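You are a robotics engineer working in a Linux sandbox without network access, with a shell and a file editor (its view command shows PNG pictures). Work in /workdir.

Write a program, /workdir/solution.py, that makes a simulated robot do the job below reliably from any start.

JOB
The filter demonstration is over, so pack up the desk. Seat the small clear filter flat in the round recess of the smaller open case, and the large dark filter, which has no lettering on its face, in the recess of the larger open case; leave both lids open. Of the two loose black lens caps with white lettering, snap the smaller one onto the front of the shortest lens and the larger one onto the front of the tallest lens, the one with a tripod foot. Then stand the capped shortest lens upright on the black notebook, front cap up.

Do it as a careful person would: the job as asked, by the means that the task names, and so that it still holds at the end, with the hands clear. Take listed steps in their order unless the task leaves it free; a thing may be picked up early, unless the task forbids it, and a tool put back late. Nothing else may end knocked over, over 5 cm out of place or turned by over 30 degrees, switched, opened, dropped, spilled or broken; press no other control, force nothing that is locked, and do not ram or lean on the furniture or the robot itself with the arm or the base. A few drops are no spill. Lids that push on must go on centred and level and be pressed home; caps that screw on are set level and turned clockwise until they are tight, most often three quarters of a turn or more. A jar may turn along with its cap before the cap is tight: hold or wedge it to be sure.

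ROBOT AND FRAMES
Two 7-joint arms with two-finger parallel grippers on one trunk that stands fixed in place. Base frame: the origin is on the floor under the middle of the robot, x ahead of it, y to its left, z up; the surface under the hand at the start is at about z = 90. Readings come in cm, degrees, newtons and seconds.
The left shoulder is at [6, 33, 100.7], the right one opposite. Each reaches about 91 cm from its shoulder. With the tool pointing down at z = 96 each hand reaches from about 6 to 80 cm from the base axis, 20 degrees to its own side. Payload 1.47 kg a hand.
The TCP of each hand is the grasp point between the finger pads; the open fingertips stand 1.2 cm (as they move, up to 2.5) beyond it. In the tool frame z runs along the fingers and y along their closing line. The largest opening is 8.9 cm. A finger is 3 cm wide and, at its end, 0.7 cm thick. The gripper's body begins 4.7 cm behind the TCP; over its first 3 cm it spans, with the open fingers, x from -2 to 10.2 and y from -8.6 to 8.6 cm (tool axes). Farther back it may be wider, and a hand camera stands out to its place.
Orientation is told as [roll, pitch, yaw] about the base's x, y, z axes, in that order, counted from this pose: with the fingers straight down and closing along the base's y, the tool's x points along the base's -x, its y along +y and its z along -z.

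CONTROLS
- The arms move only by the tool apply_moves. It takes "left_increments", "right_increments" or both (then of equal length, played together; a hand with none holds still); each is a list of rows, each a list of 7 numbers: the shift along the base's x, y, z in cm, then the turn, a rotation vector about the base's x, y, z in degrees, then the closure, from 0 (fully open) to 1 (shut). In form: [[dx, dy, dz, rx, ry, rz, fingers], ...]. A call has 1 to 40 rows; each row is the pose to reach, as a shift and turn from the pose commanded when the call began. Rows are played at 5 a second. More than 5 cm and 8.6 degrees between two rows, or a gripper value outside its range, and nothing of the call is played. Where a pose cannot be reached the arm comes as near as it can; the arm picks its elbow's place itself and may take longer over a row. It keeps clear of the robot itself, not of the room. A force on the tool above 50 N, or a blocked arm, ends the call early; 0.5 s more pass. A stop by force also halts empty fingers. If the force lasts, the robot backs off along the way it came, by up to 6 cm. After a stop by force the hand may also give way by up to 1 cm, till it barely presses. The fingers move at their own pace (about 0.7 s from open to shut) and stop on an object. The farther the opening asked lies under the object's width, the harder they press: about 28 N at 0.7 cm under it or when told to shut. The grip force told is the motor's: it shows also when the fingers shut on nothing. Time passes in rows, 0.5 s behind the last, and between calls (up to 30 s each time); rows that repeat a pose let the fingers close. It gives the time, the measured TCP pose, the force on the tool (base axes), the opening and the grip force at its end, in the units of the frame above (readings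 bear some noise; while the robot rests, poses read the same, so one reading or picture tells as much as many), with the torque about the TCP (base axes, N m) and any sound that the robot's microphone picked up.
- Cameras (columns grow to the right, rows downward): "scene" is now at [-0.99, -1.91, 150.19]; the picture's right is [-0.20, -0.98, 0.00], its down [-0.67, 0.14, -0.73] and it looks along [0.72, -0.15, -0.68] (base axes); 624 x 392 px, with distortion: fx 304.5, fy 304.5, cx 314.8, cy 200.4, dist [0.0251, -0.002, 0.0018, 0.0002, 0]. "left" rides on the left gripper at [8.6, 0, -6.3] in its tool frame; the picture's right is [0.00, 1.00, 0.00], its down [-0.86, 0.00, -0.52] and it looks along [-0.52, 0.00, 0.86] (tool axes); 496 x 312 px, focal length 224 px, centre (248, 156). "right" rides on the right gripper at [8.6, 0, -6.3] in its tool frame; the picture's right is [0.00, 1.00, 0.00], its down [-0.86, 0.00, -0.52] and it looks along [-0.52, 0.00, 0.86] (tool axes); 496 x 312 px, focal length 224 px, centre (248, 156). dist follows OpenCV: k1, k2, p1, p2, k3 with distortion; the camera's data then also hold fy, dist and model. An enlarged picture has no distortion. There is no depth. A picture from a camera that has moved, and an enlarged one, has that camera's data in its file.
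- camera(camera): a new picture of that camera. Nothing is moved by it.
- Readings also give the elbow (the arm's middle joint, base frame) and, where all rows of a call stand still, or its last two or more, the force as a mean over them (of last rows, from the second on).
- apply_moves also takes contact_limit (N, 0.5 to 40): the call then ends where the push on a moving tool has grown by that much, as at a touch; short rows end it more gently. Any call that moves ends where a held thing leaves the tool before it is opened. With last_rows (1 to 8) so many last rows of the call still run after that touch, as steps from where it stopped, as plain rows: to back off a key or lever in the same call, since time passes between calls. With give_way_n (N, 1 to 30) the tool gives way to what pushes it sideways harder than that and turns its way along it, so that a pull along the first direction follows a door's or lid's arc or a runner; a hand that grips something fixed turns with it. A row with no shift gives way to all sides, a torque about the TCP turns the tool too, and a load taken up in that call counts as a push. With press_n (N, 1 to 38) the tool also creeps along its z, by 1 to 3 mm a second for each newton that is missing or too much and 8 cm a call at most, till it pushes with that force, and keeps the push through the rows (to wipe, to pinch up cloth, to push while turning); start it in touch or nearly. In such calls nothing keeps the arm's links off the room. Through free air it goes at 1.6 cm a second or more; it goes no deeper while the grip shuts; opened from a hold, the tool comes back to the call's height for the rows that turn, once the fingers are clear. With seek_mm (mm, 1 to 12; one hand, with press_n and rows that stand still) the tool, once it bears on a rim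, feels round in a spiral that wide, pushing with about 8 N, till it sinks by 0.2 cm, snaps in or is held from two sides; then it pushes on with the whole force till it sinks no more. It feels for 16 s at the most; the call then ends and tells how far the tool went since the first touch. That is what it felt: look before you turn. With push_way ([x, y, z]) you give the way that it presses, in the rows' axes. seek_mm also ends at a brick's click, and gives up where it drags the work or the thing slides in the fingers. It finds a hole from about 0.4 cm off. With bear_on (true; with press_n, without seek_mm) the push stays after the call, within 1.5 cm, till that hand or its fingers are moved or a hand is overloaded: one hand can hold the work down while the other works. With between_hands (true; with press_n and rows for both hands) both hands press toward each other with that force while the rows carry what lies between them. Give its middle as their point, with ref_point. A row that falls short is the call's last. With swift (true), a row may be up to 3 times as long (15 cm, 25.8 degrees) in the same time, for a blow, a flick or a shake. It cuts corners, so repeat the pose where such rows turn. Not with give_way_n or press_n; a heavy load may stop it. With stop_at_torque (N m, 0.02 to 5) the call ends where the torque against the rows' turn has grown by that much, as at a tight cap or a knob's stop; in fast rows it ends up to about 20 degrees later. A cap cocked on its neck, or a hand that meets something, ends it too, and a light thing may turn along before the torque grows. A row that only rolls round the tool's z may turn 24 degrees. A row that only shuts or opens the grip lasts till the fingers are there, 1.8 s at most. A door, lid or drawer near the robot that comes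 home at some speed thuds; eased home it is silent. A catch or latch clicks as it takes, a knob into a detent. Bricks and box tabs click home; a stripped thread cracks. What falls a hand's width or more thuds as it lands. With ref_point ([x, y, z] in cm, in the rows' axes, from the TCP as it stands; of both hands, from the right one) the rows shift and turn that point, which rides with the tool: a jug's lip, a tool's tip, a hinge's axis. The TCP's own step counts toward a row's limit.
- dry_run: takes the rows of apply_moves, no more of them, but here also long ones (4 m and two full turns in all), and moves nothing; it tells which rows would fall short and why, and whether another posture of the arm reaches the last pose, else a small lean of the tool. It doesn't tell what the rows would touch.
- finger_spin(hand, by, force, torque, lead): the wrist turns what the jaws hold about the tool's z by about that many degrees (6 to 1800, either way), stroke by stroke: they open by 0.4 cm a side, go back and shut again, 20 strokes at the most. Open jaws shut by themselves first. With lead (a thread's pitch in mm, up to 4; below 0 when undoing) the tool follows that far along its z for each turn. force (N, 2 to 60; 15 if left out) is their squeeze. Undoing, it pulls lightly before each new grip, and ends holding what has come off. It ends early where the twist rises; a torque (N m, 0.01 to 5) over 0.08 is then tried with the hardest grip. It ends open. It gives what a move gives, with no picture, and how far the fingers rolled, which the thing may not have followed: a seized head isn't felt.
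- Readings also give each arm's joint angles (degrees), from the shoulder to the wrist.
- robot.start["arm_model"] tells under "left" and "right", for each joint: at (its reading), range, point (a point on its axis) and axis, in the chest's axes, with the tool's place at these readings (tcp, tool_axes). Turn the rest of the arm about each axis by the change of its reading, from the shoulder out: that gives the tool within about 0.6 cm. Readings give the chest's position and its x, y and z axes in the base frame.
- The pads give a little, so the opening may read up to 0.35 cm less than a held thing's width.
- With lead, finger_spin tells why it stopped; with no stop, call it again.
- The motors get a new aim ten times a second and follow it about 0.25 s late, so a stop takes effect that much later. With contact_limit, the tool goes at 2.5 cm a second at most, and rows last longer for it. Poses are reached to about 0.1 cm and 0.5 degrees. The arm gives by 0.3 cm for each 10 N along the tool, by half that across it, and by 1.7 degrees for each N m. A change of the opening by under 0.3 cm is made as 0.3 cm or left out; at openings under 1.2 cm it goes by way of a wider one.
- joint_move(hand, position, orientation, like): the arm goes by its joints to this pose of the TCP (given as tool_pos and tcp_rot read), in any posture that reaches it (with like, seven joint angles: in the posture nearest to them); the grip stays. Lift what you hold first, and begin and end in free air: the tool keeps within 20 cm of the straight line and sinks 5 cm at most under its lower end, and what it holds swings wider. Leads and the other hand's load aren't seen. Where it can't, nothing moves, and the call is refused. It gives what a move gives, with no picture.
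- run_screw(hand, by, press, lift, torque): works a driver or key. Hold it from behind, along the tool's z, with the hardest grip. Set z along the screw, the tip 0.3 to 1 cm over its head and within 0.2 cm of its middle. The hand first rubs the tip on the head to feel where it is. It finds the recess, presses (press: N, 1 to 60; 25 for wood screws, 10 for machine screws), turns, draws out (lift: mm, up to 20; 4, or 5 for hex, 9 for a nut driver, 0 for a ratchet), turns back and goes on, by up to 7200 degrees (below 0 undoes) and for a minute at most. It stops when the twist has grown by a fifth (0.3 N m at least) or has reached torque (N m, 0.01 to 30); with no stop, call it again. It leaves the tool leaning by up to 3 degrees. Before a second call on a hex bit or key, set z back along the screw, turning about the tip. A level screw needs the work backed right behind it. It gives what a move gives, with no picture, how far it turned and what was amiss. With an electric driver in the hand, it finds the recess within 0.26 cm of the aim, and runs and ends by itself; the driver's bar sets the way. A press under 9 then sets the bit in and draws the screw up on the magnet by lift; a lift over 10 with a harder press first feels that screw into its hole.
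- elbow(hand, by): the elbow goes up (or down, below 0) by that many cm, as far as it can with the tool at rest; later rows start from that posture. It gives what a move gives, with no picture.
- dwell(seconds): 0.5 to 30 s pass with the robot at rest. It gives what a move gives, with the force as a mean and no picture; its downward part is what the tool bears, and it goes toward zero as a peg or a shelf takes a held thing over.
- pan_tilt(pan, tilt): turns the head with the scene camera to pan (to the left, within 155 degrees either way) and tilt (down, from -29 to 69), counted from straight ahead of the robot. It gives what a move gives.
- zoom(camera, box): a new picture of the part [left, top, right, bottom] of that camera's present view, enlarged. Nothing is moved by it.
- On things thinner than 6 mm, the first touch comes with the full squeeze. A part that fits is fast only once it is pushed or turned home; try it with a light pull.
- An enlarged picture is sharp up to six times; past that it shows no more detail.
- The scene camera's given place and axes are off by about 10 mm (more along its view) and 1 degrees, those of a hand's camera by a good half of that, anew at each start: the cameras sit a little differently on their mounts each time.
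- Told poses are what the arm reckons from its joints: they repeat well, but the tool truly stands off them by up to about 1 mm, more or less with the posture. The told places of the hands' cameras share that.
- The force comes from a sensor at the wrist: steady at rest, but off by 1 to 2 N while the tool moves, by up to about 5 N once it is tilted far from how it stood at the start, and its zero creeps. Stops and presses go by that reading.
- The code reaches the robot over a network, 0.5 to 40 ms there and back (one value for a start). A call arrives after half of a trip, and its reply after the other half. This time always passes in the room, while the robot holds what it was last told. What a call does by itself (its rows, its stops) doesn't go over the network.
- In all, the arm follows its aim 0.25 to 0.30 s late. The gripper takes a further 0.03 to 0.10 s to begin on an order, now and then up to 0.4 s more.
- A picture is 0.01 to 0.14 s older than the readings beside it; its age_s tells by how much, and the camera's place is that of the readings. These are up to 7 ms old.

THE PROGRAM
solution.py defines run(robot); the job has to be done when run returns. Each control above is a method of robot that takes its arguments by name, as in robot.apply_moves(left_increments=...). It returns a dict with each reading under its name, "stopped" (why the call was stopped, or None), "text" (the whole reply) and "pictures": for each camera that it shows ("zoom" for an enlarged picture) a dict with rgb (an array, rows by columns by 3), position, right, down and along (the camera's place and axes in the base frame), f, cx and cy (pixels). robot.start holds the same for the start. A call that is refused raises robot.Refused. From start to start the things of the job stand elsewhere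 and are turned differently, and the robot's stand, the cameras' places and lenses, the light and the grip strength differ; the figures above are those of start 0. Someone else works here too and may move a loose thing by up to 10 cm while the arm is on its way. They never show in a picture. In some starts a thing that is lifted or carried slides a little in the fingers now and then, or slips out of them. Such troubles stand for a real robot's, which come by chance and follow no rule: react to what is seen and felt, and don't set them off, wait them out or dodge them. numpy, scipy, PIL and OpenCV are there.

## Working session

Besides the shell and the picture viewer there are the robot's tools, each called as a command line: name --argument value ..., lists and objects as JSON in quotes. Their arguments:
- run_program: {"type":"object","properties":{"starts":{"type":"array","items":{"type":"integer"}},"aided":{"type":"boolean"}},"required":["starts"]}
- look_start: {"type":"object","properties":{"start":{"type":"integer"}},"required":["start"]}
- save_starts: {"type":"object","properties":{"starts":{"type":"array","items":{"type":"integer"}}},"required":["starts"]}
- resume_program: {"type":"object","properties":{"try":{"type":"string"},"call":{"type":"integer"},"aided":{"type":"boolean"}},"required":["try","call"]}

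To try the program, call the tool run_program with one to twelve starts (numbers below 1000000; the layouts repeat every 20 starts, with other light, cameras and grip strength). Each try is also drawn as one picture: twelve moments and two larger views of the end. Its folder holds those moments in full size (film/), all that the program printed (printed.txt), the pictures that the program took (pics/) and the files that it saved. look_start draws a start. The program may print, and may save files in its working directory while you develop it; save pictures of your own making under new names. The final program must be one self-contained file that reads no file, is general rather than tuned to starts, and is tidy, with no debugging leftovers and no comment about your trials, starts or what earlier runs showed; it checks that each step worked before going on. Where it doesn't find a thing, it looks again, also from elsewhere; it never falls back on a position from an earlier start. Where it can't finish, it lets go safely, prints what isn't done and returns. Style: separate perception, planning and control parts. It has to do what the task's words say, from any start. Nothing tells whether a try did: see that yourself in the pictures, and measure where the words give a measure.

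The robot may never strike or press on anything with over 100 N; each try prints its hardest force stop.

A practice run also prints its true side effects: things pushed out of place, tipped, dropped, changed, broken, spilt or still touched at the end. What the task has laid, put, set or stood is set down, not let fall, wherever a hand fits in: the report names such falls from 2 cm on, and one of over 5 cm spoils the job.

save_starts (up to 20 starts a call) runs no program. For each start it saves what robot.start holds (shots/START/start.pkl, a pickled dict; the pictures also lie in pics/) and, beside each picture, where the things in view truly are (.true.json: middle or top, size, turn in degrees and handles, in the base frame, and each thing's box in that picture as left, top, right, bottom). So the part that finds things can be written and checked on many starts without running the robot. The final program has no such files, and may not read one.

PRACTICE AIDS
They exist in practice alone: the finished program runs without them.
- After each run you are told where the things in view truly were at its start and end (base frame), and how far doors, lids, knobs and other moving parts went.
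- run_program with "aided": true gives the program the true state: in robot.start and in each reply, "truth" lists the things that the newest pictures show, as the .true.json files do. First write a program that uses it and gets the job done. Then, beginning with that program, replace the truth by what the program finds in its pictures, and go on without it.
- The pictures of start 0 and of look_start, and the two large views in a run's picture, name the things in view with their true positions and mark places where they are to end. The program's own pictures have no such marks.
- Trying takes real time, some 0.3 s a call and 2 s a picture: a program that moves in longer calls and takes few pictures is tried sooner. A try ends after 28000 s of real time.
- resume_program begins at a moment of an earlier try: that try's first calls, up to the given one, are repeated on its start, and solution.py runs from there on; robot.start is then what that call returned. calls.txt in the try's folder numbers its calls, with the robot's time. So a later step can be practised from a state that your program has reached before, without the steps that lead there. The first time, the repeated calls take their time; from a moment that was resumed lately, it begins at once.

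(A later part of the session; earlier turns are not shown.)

```bash
cd /workdir; grep -B3 -A3 -E "gripped dark|gripped small|TROUBLE the right arm" runs/020_start31/trace.txt | grep -v " seen " | cut -c1-200 | head -70; head -30 runs/020_start21/trace.txt | cut -c1-120
```

```text
157s #28 go right [((42.5), (-9.4), (98.4), 223), ((43.8), (-8.1), (98.4), 223), ((43.8), (-8.1), (96.1), 223)]
160s #28 settled 0 [ 0.01 -0.02  0.01]
163s #28 settled 0 [-0.01 -0.03  0.02]
165s #28 gripped dark filter right 7.88 27.5
167s #29 held dark filter [ 0.02 -0.05 -0.  ] 0.53 free [-0.05  0.07  0.2 ] [-1.  -2.1] 0.53 0.76
167s #29    true-grip [ 0.17 -0.03 -0.07] tilt 0
167s #29 go right [((43.8), (-8.1), (96.1), 223), ((59.8), (-8.1), (96.1), 223), ((59.8), (-8.1), (95.4), 213), ((64.0), (-20.0), (95.4), 213), ((64.0), (-20.0), (95.4), 213)]
--
383s #55 settled 0 [-0.02 -0.01  0.01]
388s #55 desk touch 0.00
389s #55 settled 0 [-0.   -0.08  0.02]
390s #55 gripped dark filter right 7.92 23.2
392s #56 held dark filter [-0.15 -0.06  0.  ] 0.60 free [-0.07  0.02  0.07] [-3.4 -3.4] 0.60 0.75
392s #56    true-grip [ 0.   -0.01 -0.04] tilt 0
392s #56 go right [((64.2), (-20.1), (95.4), 193), ((61.4), (-11.1), (95.4), 193), ((61.4), (-11.1), (96.0), 195), ((57.1), (-8.6), (96.0), 195), ((57.1), (-8.6), (96.0), 195)]
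394s #56 TROUBLE the right arm did not arrive: stopped in row 8 (right hand): the held thing left the tool; the commanded pose is now the measured one
394s #56 go right [((51.7), (-11.1), (123.0), 195), ((46.6), (-13.6), (123.0), 195), ((46.6), (-13.6), (123.0), 195)]
--
637s #108 settled 0 [-0.01  0.    0.02]
641s #108 desk touch -0.02
642s #108 settled 0 [ 0.01  0.03 -0.03]
643s #108 gripped small cap right 6.00 22.9
645s #109 held small cap [ 0.    0.05 -0.  ] 0.98 free [-0.06  0.01  0.02] [-0.1 -1.6] 0.84 0.69
645s #109    true-grip [ 0.05  0.06 -0.06] tilt 0
645s #109 go right [((41.9), (-24.1), (101.8), 234), ((51.8), (-22.7), (101.8), 234), ((51.8), (-22.7), (101.8), 234)]
--
830s #127 held short lens [-0.01  0.04 -0.  ] 0.30 free [ 0.06  0.01 -0.26] [ 2.8 -0.8] 0.58 0.66
830s #127    true-grip [ 0.07  0.04 -0.04] tilt 0
830s #127 go right [((52.9), (-20.9), (100.9), 194), ((57.0), (-38.1), (100.9), 194), ((57.0), (-38.1), (100.9), 194)]
831s #127 TROUBLE the right arm did not arrive: stopped in row 6 (right hand): the held thing left the tool; the commanded pose is now the measured one
831s #127 go right [((56.9), (-37.6), (123.0), 194), ((50.8), (-37.0), (123.0), 194), ((50.8), (-37.0), (123.0), 194)]
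7s #1 seen notebook 1.00 [ 56.72 -28.59  90.  ] 0 MOVED
7s #1 seen tall lens 0.93 [56.23 30.03 90.  ] 276 MOVED
7s #1 seen large case 0.87 [58.36  1.69 90.32] 0 MOVED
7s #1 seen small case 0.91 [56.94 16.49 90.32] 352 MOVED
7s #1 seen short lens 1.00 [ 52.46 -11.44  90.  ] 0 MOVED
7s #1 seen large cap 1.00 [42.01 29.82 90.  ] 0 MOVED
7s #1 seen dark filter 1.00 [43.21  1.69 90.  ] 0 MOVED
7s #1 seen small cap 1.00 [ 41.27 -14.47  90.  ] 0 MOVED
7s #1 seen clear filter 0.91 [40.01  9.62 90.  ] 0 MOVED
12s #2 seen tall lens 0.79 [57.01 30.52 90.  ] 273 
12s #2 seen large case 1.00 [58.81  2.52 90.32] 0 
12s #2 seen small case 1.00 [57.63 17.19 90.32] 352 
12s #2 seen short lens 0.97 [ 52.67 -10.37  90.  ] 0 
12s #2 seen large cap 1.00 [43.08 30.57 90.  ] 0 
12s #2 seen dark filter 1.00 [43.84  2.65 90.  ] 0 
12s #2 seen small cap 1.00 [ 41.74 -13.24  90.  ] 0 
12s #2 seen clear filter 0.78 [40.81 10.52 90.  ] 0 
12s #2 TROUBLE the fingers did not find the desk
14s #3 seen tall lens 0.76 [57.   30.57 90.  ] 273 
14s #3 seen large case 1.00 [58.81  2.58 90.32] 0 
14s #3 seen small case 1.00 [57.63 17.27 90.32] 352 
14s #3 seen short lens 0.97 [ 52.67 -10.31  90.  ] 0 
14s #3 seen large cap 1.00 [43.07 30.63 90.  ] 0 
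14s #3 seen dark filter 1.00 [43.84  2.71 90.  ] 0 
14s #3 seen small cap 1.00 [ 41.74 -13.19  90.  ] 0 
14s #3 seen clear filter 0.85 [40.81 10.59 90.  ] 0 
14s #3 TROUBLE the fingers did not find the desk
16s #4 seen tall lens 0.78 [57.02 30.6  90.  ] 273 
16s #4 seen large case 1.00 [58.81  2.57 90.32] 0 
16s #4 seen small case 1.00 [57.63 17.26 90.32] 352 
```

```bash
cd /workdir; ls; wc -l src/*.py; cat src/a_head.py src/b1_views.py
```

```text
dev
pics
runs
shots
solution.py
src
start0
view
  109 src/a_head.py
  207 src/b1_views.py
  438 src/b2_things.py
  416 src/c_plan.py
  166 src/d_control.py
  364 src/e_hand.py
  216 src/f_job.py
 1916 total
"""Pack up the desk after a filter demonstration.

Seats both filters in their open cases, snaps both front caps on and stands the capped short
lens on the notebook.  Lengths are in cm, angles in degrees, forces in N, all in the base frame.

Parts: geometry, perception (pictures -> poses), planning (poses -> clear paths),
control (paths -> robot calls) and the job, which checks each step before it takes the next.
"""
from dataclasses import dataclass, field, replace
from itertools import islice, product

import cv2
import numpy as np
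from scipy.ndimage import gaussian_filter1d, maximum_filter
from scipy.optimize import least_squares
from scipy.spatial.transform import Rotation

# ======================================================================================
# Geometry
# ======================================================================================

UP = np.array([0.0, 0.0, 1.0])
TOOL_DOWN = np.diag([-1.0, 1.0, -1.0])
FULL_GAP = 8.9


def norm(v):
    return float(np.linalg.norm(v))


def unit(v):
    return np.asarray(v, float) / norm(v)


def heading(degrees):
    return np.array([np.cos(np.radians(degrees)), np.sin(np.radians(degrees)), 0.0])


def bearing(v):
    return float(np.degrees(np.arctan2(v[1], v[0])))


def wrapped(degrees, period=360.0):
    return (degrees + period / 2) % period - period / 2


def flat(v):
    return np.array([v[0], v[1], 0.0])


def skew(v):
    return np.array([[0, -v[2], v[1]], [v[2], 0, -v[0]], [-v[1], v[0], 0]])


def about(axis, degrees):
    k, a = skew(axis), np.radians(degrees)
    return np.eye(3) + np.sin(a) * k + (1 - np.cos(a)) * k @ k


def leaning(up):
    """The shortest turn that takes the vertical to the direction up."""
    k = skew([-up[1], up[0], 0.0])
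    return np.eye(3) + k + k @ k / (1 + up[2])


def tilt_of(up):
    return float(np.degrees(np.arccos(np.clip(up[2], -1, 1))))


def tip_reach(gap):
    """How far the fingertips stand beyond the TCP; their linkage swings on 5.5 cm arms."""
    return float(np.sqrt(5.5 ** 2 - (gap / 2 - 0.9) ** 2) - 2.97)


@dataclass(frozen=True)
class Pose:
    """A tool pose.  The yaw is not wrapped, so it also tells the way round; up is minus the tool's z."""
    at: np.ndarray
    yaw: float
    up: np.ndarray = field(default_factory=UP.copy)

    @property
    def axes(self):
        return leaning(self.up) @ about(UP, self.yaw) @ TOOL_DOWN

    def raised(self, height):
        return replace(self, at=self.at + height * self.up)

    def shifted(self, by):
        return replace(self, at=self.at + by)

    def at_height(self, z):
        return replace(self, at=np.array([self.at[0], self.at[1], z]))

    def towards(self, other, share):
        return Pose(self.at + share * (other.at - self.at), self.yaw + share * (other.yaw - self.yaw),
                    unit(self.up + share * (other.up - self.up)))


def between(start, waypoints, step=4.0, turn=7.5):
    """Evenly spaced poses from start (left out) through the waypoints."""
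    poses = []
    for goal in waypoints:
        swing = abs(goal.yaw - start.yaw) + np.degrees(norm(goal.up - start.up))
        count = int(np.ceil(max(norm(goal.at - start.at) / step, swing / turn, 1e-6)))
        poses += [start.towards(goal, k / count) for k in range(1, count + 1)]
        start = goal
    return poses

# ======================================================================================
# Perception: pictures
# ======================================================================================

class Mount:
    """How a camera truly sits against its told place: a shift (cm) and a turn (rad) in its own axes."""

    def __init__(self):
        self.error = np.zeros(6)


class View:
    """A picture without distortion, and its camera."""

    def __init__(self, picture, mount):
        self.rgb = np.asarray(picture["rgb"], np.float32)
        self.size = self.rgb.shape[1::-1]
        self.f, self.centre = float(picture["f"]), np.array([picture["cx"], picture["cy"]], float) - 0.5
        self.told_at = np.array(picture["position"], float)
        u, _, v = np.linalg.svd(np.array([picture["right"], picture["down"], picture["along"]], float).T)
        self.told_axes, self.mount = u @ v, mount
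        self.covered = np.zeros(self.rgb.shape[:2], np.uint8)

    def frame(self, error=None):
        error = self.mount.error if error is None else error
        return self.told_at + self.told_axes @ error[:3], self.told_axes @ Rotation.from_rotvec(error[3:]).as_matrix()

    @property
    def at(self):
        return self.frame()[0]

    def depth(self, points):
        at, axes = self.frame()
        return (points - at) @ axes[:, 2]

    def project(self, points):
        at, axes = self.frame()
        local = (points - at) @ axes
        return self.centre + self.f * local[..., :2] / np.maximum(local[..., 2:], 0.5)

    def shows(self, points):
        return bool((np.abs(self.project(points) - self.centre) < self.centre).all())

    def rays(self, pixels, error=None):
        at, axes = self.frame(error)
        return at, np.concatenate([(pixels - self.centre) / self.f, np.ones_like(pixels[..., :1])], -1) @ axes.T

    def on_plane(self, pixels, z):
        at, rays = self.rays(np.asarray(pixels, float))
        return at + rays * ((z - at[2]) / rays[..., 2:])

    def sample(self, image, pixels, outside=np.nan):
        """Values of an image (of this picture's size) at pixels given as an array [..., n, 2]."""
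        grid = np.clip(pixels, -9, 9999).reshape(-1, pixels.shape[-2], 2).astype(np.float32)
        values = [cv2.remap(image, part, None, cv2.INTER_LINEAR, borderMode=cv2.BORDER_CONSTANT,
                            borderValue=(outside,) * 4) for part in np.array_split(grid, len(grid) // 30000 + 1)]
        return np.concatenate(values).reshape(pixels.shape[:-1] + image.shape[2:])

    def hull_mask(self, point_sets):
        """The pixels that the convex hulls of some sets of points take up."""
        mask = np.zeros(self.rgb.shape[:2], np.uint8)
        for points in point_sets:
            points = points[self.depth(points) > 0.5]
            if len(points) > 2:
                pixels = np.clip(self.project(points) * 8, -1e5, 1e5).astype(np.int32)
                cv2.fillConvexPoly(mask, cv2.convexHull(pixels), 1, shift=3)
        return mask

    def cover(self, point_sets):
        """Marks what is hidden behind the robot or another body."""
        self.covered |= self.hull_mask(point_sets)


def ball_hulls(balls):
    ring = heading_ring(8)
    sphere = np.vstack([ring, ring[:, ::-1], ring[:, [0, 2, 1]]])
    return [ball[:3] + 1.1 * ball[3] * sphere for ball in balls]


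def finger_hulls(pose, gap):
    """What the fingers hide, as sets of points."""
    tip = tip_reach(gap)
    return [pose.at + np.array([(x, side * y, z) for x in (-1.75, 1.75) for y in (gap / 2 - 0.2, gap / 2 + thick)
                                for z in (tip - back, tip - 5)]) @ pose.axes.T
            for side in (-1, 1) for thick, back in ((0.95, -0.2), (1.7, 0.8))]


# ======================================================================================
# Perception: fitting round bodies to their outlines
# ======================================================================================

class Shape:
    """A body of revolution, from (height, radius) pairs.  A hollow one is a light patch seen through a dark wall.

    A low one is hugged by its shadow, from which only the wood's colour tells it."""

    def __init__(self, profile, hollow=False):
        self.corners, self.hollow = np.array(profile, float), hollow
        self.profile = np.vstack([np.linspace(a, b, int(abs(b[0] - a[0]) / 0.3) + 2)
                                  for a, b in zip(self.corners, self.corners[1:])])
        self.height, self.radius = self.corners[:, 0].max(), self.corners[:, 1].max()
        self.low = self.height < 1 and not hollow

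    def circles(self, at, up=UP, grown=0.0):
        around = heading_ring(72) @ leaning(up).T
        return [at + z * up + (r + grown) * around for z, r in self.corners]

    def hulls(self, at, up=UP, grown=0.0):
        circles = self.circles(at, up, grown)
        return [np.vstack(pair) for pair in zip(circles, circles[1:])]

    def mask(self, view, at, up=UP):
        if self.hollow:
            return np.minimum.reduce([view.hull_mask([circle]) for circle in self.circles(at, up)])
        return view.hull_mask(self.hulls(at, up))

    def miss(self, origin, rays, at, up):
        """How far each ray passes outside the outline."""
        axes = leaning(up)
        origin, rays = (origin - at) @ axes, rays @ axes
        along = (self.profile[:, 0] - origin[2]) / rays[:, 2:]
        beyond = np.hypot(origin[0] + along * rays[:, :1], origin[1] + along * rays[:, 1:2]) - self.profile[:, 1]
        return beyond.max(1) if self.hollow else beyond.min(1)


def heading_ring(count):
    angles = np.linspace(0, 2 * np.pi, count, endpoint=False)
    return np.column_stack([np.cos(angles), np.sin(angles), np.zeros(count)])


EDGE_POINTS, EDGE_FLOOR, EDGE_STEP = 160, 70.0, 0.15
WARMTH, WARMTH_FLOOR = 3.0, 15.0


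def trace(view, shape, at, up, reach):
    """Edge pixels within reach (cm) of a body's expected outline, and the number of places that were in view."""
    contours, _ = cv2.findContours(shape.mask(view, at, up), cv2.RETR_EXTERNAL, cv2.CHAIN_APPROX_NONE)
    line = max(contours, key=len)[:, 0].astype(float) if contours else np.empty((0, 2))
    if len(line) < 30:
        return np.empty((0, 2)), 0
    line = gaussian_filter1d(line, max(1.5, len(line) / 200), axis=0, mode="wrap")
    along = np.roll(line, -1, 0) - np.roll(line, 1, 0)
    picked = np.linspace(0, len(line), EDGE_POINTS, endpoint=False).astype(int)
    line, along = line[picked], along[picked] / np.linalg.norm(along[picked], axis=1, keepdims=True)
    lighter = along[:, ::-1] * ([1, -1] if shape.hollow else [-1, 1])

    span = max(1.5, reach * view.f / view.depth(at + shape.height * up))
    offsets = np.arange(-np.ceil(span) - 3, np.ceil(span) + 3.1, 0.5)
    pixels = line[:, None] + offsets[:, None] * lighter[:, None]
    colours = np.where(view.covered[..., None] > 0, np.nan, view.rgb).astype(np.float32)
    strips = np.mean([view.sample(colours, pixels + side * along[:, None]) for side in (-1, 0, 1)], 0)
    seen = ~np.isnan(strips).any((1, 2))
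    if not seen.any():
        return np.empty((0, 2)), 0
    line, lighter = line[seen], lighter[seen]
    red, green, blue = np.moveaxis(gaussian_filter1d(strips[seen], 1.0, axis=1), -1, 0)
    light, warmth = (red + green) / 2, np.maximum(red - blue, 0) * shape.low
    level = np.log(light + EDGE_FLOOR) + WARMTH * warmth / (red + blue + WARMTH_FLOOR)

    rows = np.arange(len(line))[:, None]
    rise = (level[:, 6:] - level[:, :-6])[:, 3:-3]
    best = (rise * (1 - 0.3 * (offsets[6:-6] / offsets[-7]) ** 2)).argmax(1)
    near = best[:, None] + 6 + np.arange(-4, 5)
    slope = np.maximum(np.gradient(light + 2 * warmth, axis=1)[rows, near], 0) ** 2
    found = (slope * offsets[near]).sum(1) / (slope.sum(1) + 1e-9)
    sharp = rise[rows[:, 0], best] > EDGE_STEP
    return (line + found[:, None] * lighter)[sharp], int(seen.sum())


@dataclass(frozen=True)
class Fit:
    """A round body's pose, the share of its outline in view, and the least share of that in any view that fits."""
    at: np.ndarray
    up: np.ndarray
    seen: float = 0.0
    support: float = 0.0


def fit(shape, views, at, up=UP, height=0.02, tilt=0.05, reaches=(0.6, 0.3, 0.12, 0.08), mount=None):
    """Fits a body to its outlines.  Its height and tilt may be off by about so much; a given mount is fitted too."""
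    prior = np.r_[at, up[:2], np.zeros(6 if mount else 0)]
    spread = np.r_[9, 9, height, [np.radians(tilt)] * 2, [0.6] * 3, [0.012] * 3][:len(prior)]
    state = np.r_[at, up[:2], mount.error if mount else []]

    def pose(x):
        return x[:3], np.r_[x[3:5], np.sqrt(max(0.1, 1 - x[3:5] @ x[3:5]))]

    def misses(x):
        return np.concatenate([shape.miss(*view.rays(edge, x[5:] if mount else None), *pose(x))
                               for view, (edge, _) in zip(views, traces)])

    for reach in reaches:
        traces = [trace(view, shape, *pose(state), reach) for view in views]
        if sum(len(edge) for edge, _ in traces) < 20:
            return Fit(at, up)
        for scale in (reach / 2, reach / 4, reach / 6, reach / 6):
            miss = misses(state)
            slopes = np.column_stack([(misses(state + 1e-4 * step) - miss) / 1e-4 for step in np.eye(len(state))])
            weighted = slopes.T / (1 + (miss / scale) ** 2) / max(0.07, reach / 2) ** 2
            state = state - np.linalg.solve(weighted @ slopes + np.diag(spread ** -2),
                                            weighted @ miss + (state - prior) / spread ** 2)
        if mount:
            mount.error = state[5:]
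    seen = np.array([count for _, count in traces])
    close = np.split(np.abs(misses(state)) < max(0.06, reaches[-1] / 2), np.cumsum([len(e) for e, _ in traces])[:-1])
    support = min((part.sum() / count for part, count in zip(close, seen) if count > 20), default=0.0)
    return Fit(*pose(state), seen.mean() / EDGE_POINTS, support)
```

```bash
cd /workdir; cat src/b2_things.py
```

```text
# ======================================================================================
# Perception: the things of the job, and finding them in a picture
# ======================================================================================

@dataclass(eq=False)
class Thing:
    """A thing and its place: the middle of its underside (of a case: of the recess's floor).

    The yaw points to a case's lid, to a lens's tripod foot or along the notebook.  The doubt is how far the
    place may be off, slid how far the robot has pushed the thing, and the host what it has been put on.
    """
    name: str
    kind: str
    shape: Shape
    half: tuple = (0.0, 0.0)
    at: np.ndarray = None
    up: np.ndarray = field(default_factory=UP.copy)
    yaw: float = 0.0
    doubt: float = np.inf
    slid: np.ndarray = field(default_factory=lambda: np.zeros(3))
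    held: bool = False
    lost: bool = False
    host: "Thing" = None

    @property
    def found(self):
        return self.at is not None and not self.lost

    @property
    def rest_height(self):
        return RECESS_FLOOR if self.kind == "case" else 0.0

    @property
    def width(self):
        return 2 * self.shape.radius

    @property
    def top(self):
        return self.at + self.shape.height * self.up

    def offset(self, x, y, z=0.0):
        return self.at + about(UP, self.yaw) @ [x, y, z]

    def box(self, x, y, z):
        return np.array([self.offset(*corner) for corner in product(x, y, z)])

    def hulls(self, grown=0.0):
        """What it hides in a picture, as sets of points."""
        a, b = np.add(self.half, grown)
        if self.kind in ("case", "book"):
            return [self.box((-a, a), (-b, b), (0, self.shape.height))]
        hulls = self.shape.hulls(self.at, self.up, grown)
        if self.shape is TALL_LENS:
            hulls += [self.box((0, 7.8), (-1.1, 1.1), (6.2, 7.9)), self.box((7.1, 7.9), (-1.7, 1.7), (6.2, 14.1))]
        return hulls


RECESS_FLOOR, CASE_WALL = 0.32, 0.38
CAP_SKIRT, CAP_HEIGHT = 0.28, 0.45
SHORT_LENS = Shape([(0, 3.17), (1.4, 3.2), (2.7, 3.5), (4.3, 3.62), (4.3, 3.68), (5.5, 3.67), (5.5, 3.48), (6.0, 3.48),
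                    (6.0, 3.2), (6.3, 3.2)])
MIDDLE_LENS = Shape([(0, 3.2), (1.4, 3.3), (4, 4.1), (12.5, 4.2)])
TALL_LENS = Shape([(0, 3.12), (1.4, 3.3), (3.5, 3.5), (4, 3.78), (6, 3.8), (6.5, 4.16), (15, 4.22), (18, 4.3),
                   (21, 4.33), (21, 4.21), (22.2, 4.21)])


def filter_shape(radius, height):
    return Shape([(0, radius - 0.09), (0.2, radius - 0.09), (0.2, radius), (height, radius)])


def cap_shape(radius):
    return Shape([(0, radius - 0.21), (CAP_SKIRT, radius - 0.21), (CAP_SKIRT, radius), (0.63, radius),
                  (0.73, radius - 0.08)])


def recess_shape(radius):
    return Shape([(0, radius), (0.25, radius)], hollow=True)


def desk_things():
    """The things, in the order in which they are best told from one another."""
    return [Thing("notebook", "book", Shape([(0, 13), (1.3, 13)]), half=(10.5, 7.75)),
            Thing("tall lens", "lens", TALL_LENS),
            Thing("spare lens", "lens", MIDDLE_LENS),
            Thing("large case", "case", recess_shape(4.04), half=(4.85, 4.5)),
            Thing("small case", "case", recess_shape(3.09), half=(3.9, 3.55)),
            Thing("short lens", "lens", SHORT_LENS),
            Thing("large cap", "cap", cap_shape(3.96)),
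            Thing("dark filter", "dark filter", filter_shape(3.935, 0.72)),
            Thing("small cap", "cap", cap_shape(3.01)),
            Thing("clear filter", "clear filter", filter_shape(2.99, 0.67))]


def ramp(values, zero, one):
    return np.clip((values - zero) / (one - zero), 0, 1)


def mean_seen(values, least=0.5):
    """The mean over the last axis of what is not NaN; NaN where too little is left."""
    seen = np.isfinite(values).sum(-1)
    return np.where(seen >= max(1, least * values.shape[-1]), np.nansum(values, -1) / np.maximum(seen, 1), np.nan)


class Search:
    """Scores places on the desk for each kind of thing, by how dark, white or wooden a picture is around them."""

    def __init__(self, view, desk_height):
        self.view, self.desk_height = view, desk_height
        red, green, blue = np.moveaxis(cv2.GaussianBlur(view.rgb, (0, 0), 0.6), -1, 0)
        wood = (red - blue > 0.17 * (red + blue)) & (green > 0.7 * red) & (red > 50) & (view.covered == 0)
        self.desk = np.zeros(red.shape, np.uint8)
        self.maps = {name: np.full(red.shape, np.nan, np.float32) for name in ("light", "dark", "white", "wood")}
        if wood.mean() < 0.03:
            return
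        wood &= red > 0.5 * np.median(red[wood])
        _, patches, sizes, _ = cv2.connectedComponentsWithStats(cv2.erode(np.uint8(wood), np.ones((3, 3))))
        large = np.flatnonzero(sizes[1:, -1] > 0.1 * sizes[1:, -1].max(initial=0)) + 1
        if len(large):
            cv2.fillConvexPoly(self.desk, cv2.convexHull(cv2.findNonZero(np.uint8(np.isin(patches, large)))), 1)
        nearby = [cv2.resize(cv2.GaussianBlur(cv2.resize(np.float32(part), (62, 39), interpolation=cv2.INTER_AREA),
                                              (0, 0), 3), view.size) for part in (red * wood, wood)]
        level = red * (nearby[1] + 0.01) / (nearby[0] + 0.01 * np.median(red[wood]))
        bluish = (blue + 4) / (red + 8) / np.median(blue[wood] / red[wood])
        grey = ramp(bluish, 1.3, 1.65)
        dark = np.maximum(ramp(level, 0.45, 0.3), grey * ramp(level, 0.65, 0.5))
        white = grey * ramp(level, 0.5, 0.65)
        wall = ramp(bluish, 2.8, 3.4) * (self.desk == 0)
        hidden = np.where(view.covered > 0, np.nan, 0)
        maps = dict(light=np.log(red + green + 20), dark=dark * (1 - wall), white=white, wood=1 - dark - white)
        self.maps = {name: np.float32(values + hidden) for name, values in maps.items()}
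        self.maps["light"][self.desk == 0] = self.maps["wood"][self.desk == 0] = np.nan

    def leave_out(self, thing, grown=0.2):
        """What a known thing takes up in the picture no longer counts for or against any other."""
        taken = self.view.hull_mask(thing.hulls(grown)) > 0
        for values in self.maps.values():
            values[taken] = np.nan

    def read(self, name, points):
        if not len(points):
            return np.zeros(points.shape[:-1])
        return self.view.sample(self.maps[name], self.view.project(points))

    def places(self, step, near=None, within=None):
        """A grid of the places on the desk that are in the picture."""
        middle, within = (np.array([45.0, 0.0]), 90.0) if within is None else (near, within)
        ticks = np.arange(-within, within + step / 2, step)
        x, y = np.meshgrid(middle[0] + ticks, middle[1] + ticks)
        grid = np.stack([x, y, np.full_like(x, self.desk_height)], -1)
        inside = (self.view.sample(self.desk, self.view.project(grid), 0) > 0) & (self.view.depth(grid) > 3)
        return grid[inside & (np.hypot(x - middle[0], y - middle[1]) <= within)]

    def ring(self, name, places, radius, z, count=24):
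        return self.read(name, places[:, None] + radius * heading_ring(count) + z * UP)

    def step_across(self, lighter, darker):
        return mean_seen(np.clip((np.minimum.reduce(lighter) - np.minimum.reduce(darker)) / 0.6, -0.5, 1), 0.45)

    def score_disc(self, thing, places):
        r = thing.shape.radius
        outside = np.maximum(*(self.ring("light", places, r + 0.55, z) for z in (0.0, 0.8)))
        edge = self.step_across([outside], [self.ring("light", places, r - 0.45, 0.4)])
        face = np.hstack([self.ring("wood", places, share * r, 0.4, 12) for share in (0.45, 0.75)])
        return edge * (1 - mean_seen(face))

    def score_hoop(self, thing, places):
        r = thing.shape.radius
        edge = self.step_across([self.ring("light", places, r + gap, 0.35) for gap in (-1.2, 0.8)],
                                [self.ring("light", places, r + gap, 0.35) for gap in (-0.35, -0.1, 0.1)])
        return edge * np.sqrt(mean_seen(self.ring("wood", places, r + 1.0, 0.2), 0.3))

    def score_case(self, thing, places):
        r = thing.shape.radius
        edge = self.step_across([self.ring("light", places, r - 0.55, 0.4)],
                                [self.ring("light", places, r + gap, 0.5) for gap in (0.05, 0.3)])
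        corners = np.sort(np.nan_to_num(self.ring("dark", places, 1.25 * r, 0.4), nan=0.5))[:, -6:].mean(1)
        return edge * (1 - mean_seen(self.ring("wood", places, 0.6 * r, 0.4))) * corners

    def score_lens(self, thing, places):
        """The inside of the expected silhouette should be dark, and wood should lie all round it."""
        view, shape = self.view, thing.shape
        away = places - view.at
        away[:, 2] = 0
        away /= np.linalg.norm(away, axis=1, keepdims=True) + 1e-9
        sideways = np.cross(UP, away)

        def read(name, grown):
            heights = np.linspace(0.12, 0.88, 6) * shape.height
            spots = [(side, z) for z in heights for side in (-90, 90)]
            spots += [(a, shape.height - 0.5) for a in range(-75, 76, 25)] + [(a, 0.5) for a in range(120, 241, 30)]
            angle, z = np.radians([a for a, _ in spots])[:, None], np.array([z for _, z in spots])
            points = places[:, None] + z[:, None] * UP + (np.interp(z, *shape.corners.T)[:, None] + grown) * (
                np.cos(angle) * away[:, None] + np.sin(angle) * sideways[:, None])
            values = self.read(name, points)
            if grown > 0:
                for height, radius in shape.corners[[len(shape.corners) // 2, -1]]:
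                    level = view.at + (points - view.at) * ((self.desk_height + height - view.at[2])
                                                            / (points[..., 2:] - view.at[2]))
                    values[np.linalg.norm((level - places[:, None])[..., :2], axis=-1) < radius + 0.3] = np.nan
            return values

        inside = mean_seen(np.hstack([read("dark", -0.8), read("dark", -2.2)]), 0.7)
        return ramp(inside, 0.4, 1) * ramp(mean_seen(read("wood", 0.9), 0.3), 0.3, 1)

    def score_book(self, thing, places, yaw, shown=0.6):
        def read(name, grown, z):
            (a, b), ticks = np.add(thing.half, grown), np.linspace(-0.85, 0.85, 6)
            spots = [spot for t in ticks for side in (-1, 1) for spot in ((a * t, b * side, z), (a * side, b * t, z))]
            return mean_seen(self.read(name, places[:, None] + np.array(spots) @ about(UP, yaw).T), shown)

        return (1 - read("wood", -0.7, 0.7)) * (1 - read("wood", -4.0, 1.3)) * read("wood", 1.2, 0.7)

    def candidates(self, thing, near=None, within=None):
        """The best few places for a thing, as (score, place, yaw), best first."""
        places = self.places(dict(book=1.5, lens=0.8).get(thing.kind, 0.4), near, within)
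        if thing.kind == "clear filter":
            rings = [self.ring("light", places, radius, 0.35, 12) for radius in (1.7, 2.85, 4.0)]
            places = places[self.step_across(rings[::2], rings[1:2]) > 0.1]
        else:
            places = places[mean_seen(self.ring("wood", places, 1.8, 0.4, 6), 0.3) < 0.45]
        yaws = np.arange(0, 180, 7.5) if thing.kind == "book" else [0.0]
        scores = np.array([self.score(thing, places, yaw) for yaw in yaws]).reshape(len(yaws), -1)
        found = []
        while len(found) < 4 and scores.max(initial=0) > 0.2:
            turn, place = np.unravel_index(scores.argmax(), scores.shape)
            found.append(self.sharpen(thing, places[place], yaws[turn]))
            scores[:, np.linalg.norm(places - places[place], axis=1) < thing.shape.radius] = 0
        return sorted(found, key=lambda candidate: -candidate[0])

    def score(self, thing, places, yaw):
        if thing.kind == "book":
            return np.nan_to_num(self.score_book(thing, places, yaw))
        method = {"lens": self.score_lens, "case": self.score_case, "clear filter": self.score_hoop}
        return np.nan_to_num(method.get(thing.kind, self.score_disc)(thing, places))

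    def sharpen(self, thing, place, yaw):
        """The middle of the plateau of scores around a candidate."""
        ticks = np.linspace(-1, 1, 9) * dict(book=1.6, lens=1.0).get(thing.kind, 0.5)
        places = place + np.array([(x, y, 0) for x in ticks for y in ticks])
        yaws = yaw + (np.linspace(-6, 6, 7) if thing.kind == "book" else np.zeros(1))
        scores = np.array([self.score(thing, places, turn) for turn in yaws])
        weights = np.maximum(scores - 0.95 * scores.max(), 0) + 1e-12
        weights /= weights.sum()
        return float(scores.max()), weights.sum(0) @ places + thing.rest_height * UP, float(weights.sum(1) @ yaws)

    def lid_direction(self, case):
        """The dark tray has four corners, and the lid beside it bears a white label."""
        (a, b), yaws = case.half, np.arange(0, 360, 2.0)
        turns = np.array([about(UP, yaw) for yaw in yaws])

        def read(name, spots):
            points = case.at + np.einsum("tij,pj->tpi", turns, spots)
            return np.nan_to_num(self.read(name, points), nan=0.4).mean(1)

        corners = [(x * (a - back), y * (b - side), 0.1) for x in (-1, 1) for y in (-1, 1)
                   for back, side in ((0.7, 0.7), (0.7, 1.3), (1.3, 0.7))]
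        label = [(x * a, y * b, 0.3) for x in (1.3, 1.8, 2.3, 2.8) for y in (-0.7, -0.3, 0.1)]
        clear = [(x * a, y * b, 0.3) for x in (1.3, 2.0, 2.8) for y in (-1.15, 0.55)]
        scores = read("dark", corners) + read("white", label) - 0.5 * read("white", clear)
        return float(yaws[gaussian_filter1d(scores, 1.5, mode="wrap").argmax()])

    def foot_direction(self, lens):
        """The direction of a lens's tripod foot and how well it shows (0 to 1)."""
        yaws = np.arange(0, 360, 3.0)
        barrel = self.view.hull_mask(lens.shape.hulls(lens.at, UP, 0.4)) > 0
        dark = np.where(barrel, np.nan, self.maps["dark"]).astype(np.float32)
        foot = [(7.5, y, z) for y in (-1.1, 0, 1.1) for z in (7, 9, 11, 13)]
        foot += [(x, y, 7.1) for x in (5, 5.8, 6.6) for y in (-0.5, 0.5)]
        points = lens.at + np.einsum("tij,pj->tpi", np.array([about(UP, yaw) for yaw in yaws]), foot)
        values = self.view.sample(dark, self.view.project(points))
        scores = gaussian_filter1d(np.nan_to_num(2 * values - 1).mean(1), 1.0, mode="wrap")
        return float(yaws[scores.argmax()]), float(scores.max())


def lettering(view, disc):
    """How much a light line of text stands out across the middle of a dark disc."""
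    ticks = np.arange(-1, 1.001, 0.025)
    x, y = np.meshgrid(ticks, ticks)
    face = 0.75 * disc.shape.radius * np.stack([x, y, 0 * x], -1) @ leaning(disc.up).T
    light = view.sample(np.log(view.rgb.sum(-1) + 30), view.project(disc.top + face))
    light = cv2.GaussianBlur(np.nan_to_num(light, nan=9.0), (0, 0), 1.0)
    stands_out = cv2.morphologyEx(light, cv2.MORPH_TOPHAT, cv2.getStructuringElement(cv2.MORPH_ELLIPSE, (17, 17)))
    best = 0.0
    for angle in np.radians(np.arange(0, 180, 10)):
        along, across = x * np.cos(angle) + y * np.sin(angle), y * np.cos(angle) - x * np.sin(angle)
        band = [stands_out[(abs(across) < 0.2) & (abs(along - part) < 0.12)].mean() for part in (-0.4, -0.2, 0.2, 0.4)]
        beside = stands_out[(abs(abs(across) - 0.6) < 0.1) & (abs(along) < 0.6)].mean()
        best = max(best, float(min(band) - beside))
    return best


class Desk:
    """What is known of the things on the desk."""
    FARTHEST_MOVE = 15.0
    PARTLY_SEEN = 3.5
    LETTERING = 0.06

    def __init__(self):
        self.height, self.felt, self.things, self.search, self.seen = 90.0, False, desk_things(), None, []

    def __getitem__(self, name):
        return next(thing for thing in self.things if thing.name == name)

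    def present(self, *without):
        return [t for t in self.things if t.at is not None and not t.held and all(t.name != o.name for o in without)]

    def standing(self, *without):
        return [t for t in self.present(*without) if not t.host]

    def set_height(self, height):
        note("desk height", height)
        for thing in self.present():
            thing.at = thing.at + (height - self.height) * UP
        self.height, self.felt = height, True

    def filled(self, thing):
        return any(other.host is thing for other in self.things)

    def take_in(self, view, doubt):
        """Confirms known things in a wide picture, then looks in what is left for the unknown and the moved."""
        search, open_questions, self.seen = Search(view, self.height), [], []
        for thing in self.things:
            if thing.held or (thing.host and thing.kind != "lens"):
                continue
            if thing.host or (thing.kind == "case" and self.filled(thing)):
                search.leave_out(thing)
            elif thing.at is None or not self.seek(search, thing, doubt, min(thing.doubt + doubt + 0.8, 5.0), 0.45):
                open_questions.append(thing)
        for thing in open_questions:
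            least = 0.6 if thing.kind == "book" or thing.shape is TALL_LENS else 0.7
            if not self.seek(search, thing, doubt, self.FARTHEST_MOVE if thing.found else None, least) and thing.found:
                search.leave_out(thing, min(thing.doubt + doubt, 1.0))
        self.search = search

    def seek(self, search, thing, doubt, within, least):
        """Looks for a thing near its place, or anywhere; tells whether it is there."""
        view = search.view
        for score, at, yaw in search.candidates(thing, thing.at, within):
            guess = replace(thing, at=at, up=UP, yaw=yaw if thing.kind == "book" else thing.yaw)
            if score < least or not self.looks_right(view, guess, least):
                continue
            if not view.shows(np.vstack(guess.hulls())):
                doubt = max(doubt, self.PARTLY_SEEN)
            moved = not thing.found or norm(flat(guess.at - thing.at)) > thing.doubt + doubt + 0.8
            if moved or doubt <= thing.doubt:
                thing.at, thing.up, thing.yaw, thing.doubt = guess.at, UP, guess.yaw, doubt
                if thing.kind == "case":
                    thing.yaw = search.lid_direction(thing)
            if thing.shape is TALL_LENS:
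                yaw, shown = search.foot_direction(guess)
                if shown > 0.25 and (moved or doubt <= thing.doubt):
                    thing.yaw = yaw
            search.leave_out(replace(guess, yaw=thing.yaw))
            self.seen.append(thing)
            thing.lost = False
            note("seen", thing.name, round(score, 2), guess.at.round(2), round(thing.yaw), "MOVED" * moved, level=1 - moved)
            return True
        return False

    def looks_right(self, view, guess, least):
        """Checks a round thing's outline and lettering, and moves the guess onto the outline."""
        if guess.kind == "book":
            return True
        found = fit(guess.shape, [view], guess.at, height=0.5, reaches=(0.9, 0.5, 0.3))
        if found.seen < 0.45 or found.support < least - (0.25 if guess.kind == "lens" else 0.1):
            return False
        if guess.kind in ("cap", "dark filter"):
            if (lettering(view, replace(guess, at=found.at)) > self.LETTERING) != (guess.kind == "cap"):
                return False
        lift = guess.shape.height * UP
        guess.at = view.on_plane(view.project(found.at + lift), guess.top[2]) - lift
        return True

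    def lies_flat(self, thing):
        return thing.at[2] - self.height - thing.rest_height < 0.17

    def recognise(self, thing, view, settle=True):
        """Whether a close picture shows a thing about where it should be; if so, it is put where it shows."""
        freedom = (0.1, 0.05) if thing.kind == "lens" and settle else (0.5, 4.0)
        found = fit(thing.shape, [view], thing.at, thing.up, *freedom, (min(thing.doubt, 1.5) + 0.6, 0.6, 0.3, 0.15))
        note("recognise", thing.name, found.at.round(2), round(found.support, 2), round(found.seen, 2), level=1)
        if found.support < 0.5 or found.seen < 0.4:
            return False
        if settle:
            thing.at, thing.up, thing.doubt = found.at, found.up, min(thing.doubt, 0.5)
        return True

    def fix_mount(self, thing, views, mount):
        """Fits a camera's mount to its pictures of one thing, but for its place along the tool."""
        found = fit(thing.shape, views, thing.at, UP, 0.02, 5.0 if thing.kind == "case" else 0.05,
                    (1.4, 0.9, 0.5, 0.3, 0.12, 0.08), mount)
        note("mount", mount.error.round(3), thing, found)
        if found.support < 0.6:
            mount.error = np.zeros(6)
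            return False
        thing.at, thing.up, thing.doubt = found.at, found.up, 0.4
        return True

    def fix_mount_height(self, thing, views, mount):
        """Fits a camera's place along the tool to its pictures of a thing that lies flat."""
        found = fit(thing.shape, views, thing.at, UP, 1.0, reaches=(0.9, 0.5, 0.3, 0.12, 0.08))
        note("mount height", thing, found)
        if found.support > 0.5:
            mount.error[:3] += (self.height + thing.rest_height - found.at[2]) * UP @ views[0].told_axes
        return found.support > 0.5

    def fix_pose(self, thing, views):
        """Fits place, height and tilt to close pictures from several sides."""
        found = fit(thing.shape, views, thing.at, thing.up, 0.5, 5.0)
        level = fit(thing.shape, views, flat(found.at) + (self.height + thing.rest_height) * UP)
        note("measured", thing, found, level)
        if thing.kind == "lens" or self.lies_flat(replace(thing, at=found.at, up=found.up)):
            found = level
        if found.support < 0.5:
            return False
        thing.at, thing.up, thing.doubt = found.at, found.up, 0.1
        return True

    def fix_place(self, thing, view):
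        """Sharpens a measured thing's place by one more picture, unless it is no longer there."""
        found = fit(thing.shape, [view], thing.at, thing.up, reaches=(0.4, 0.15, 0.08))
        note("confirmed", thing, found)
        if found.support < 0.5 or found.seen < 0.4 or norm(found.at - thing.at) > 0.4:
            return False
        thing.at = found.at
        return True

    def still_there(self, book, view):
        """Whether the part of the notebook that a picture shows is where it was."""
        score = Search(view, self.height).score_book(book, book.at[None], book.yaw, 0.2)[0]
        note("notebook there", score)
        return not score < 0.6

    def cluttered(self, points):
        """For each point, how far the last wide picture shows something unknown there, or no desk (0 to 1)."""
        pixels = self.search.view.project(points[None])
        dark = np.nan_to_num(self.search.view.sample(self.search.maps["dark"], pixels))
        return np.maximum(dark, self.search.view.sample(self.search.desk, pixels, 1) == 0)[0]
```

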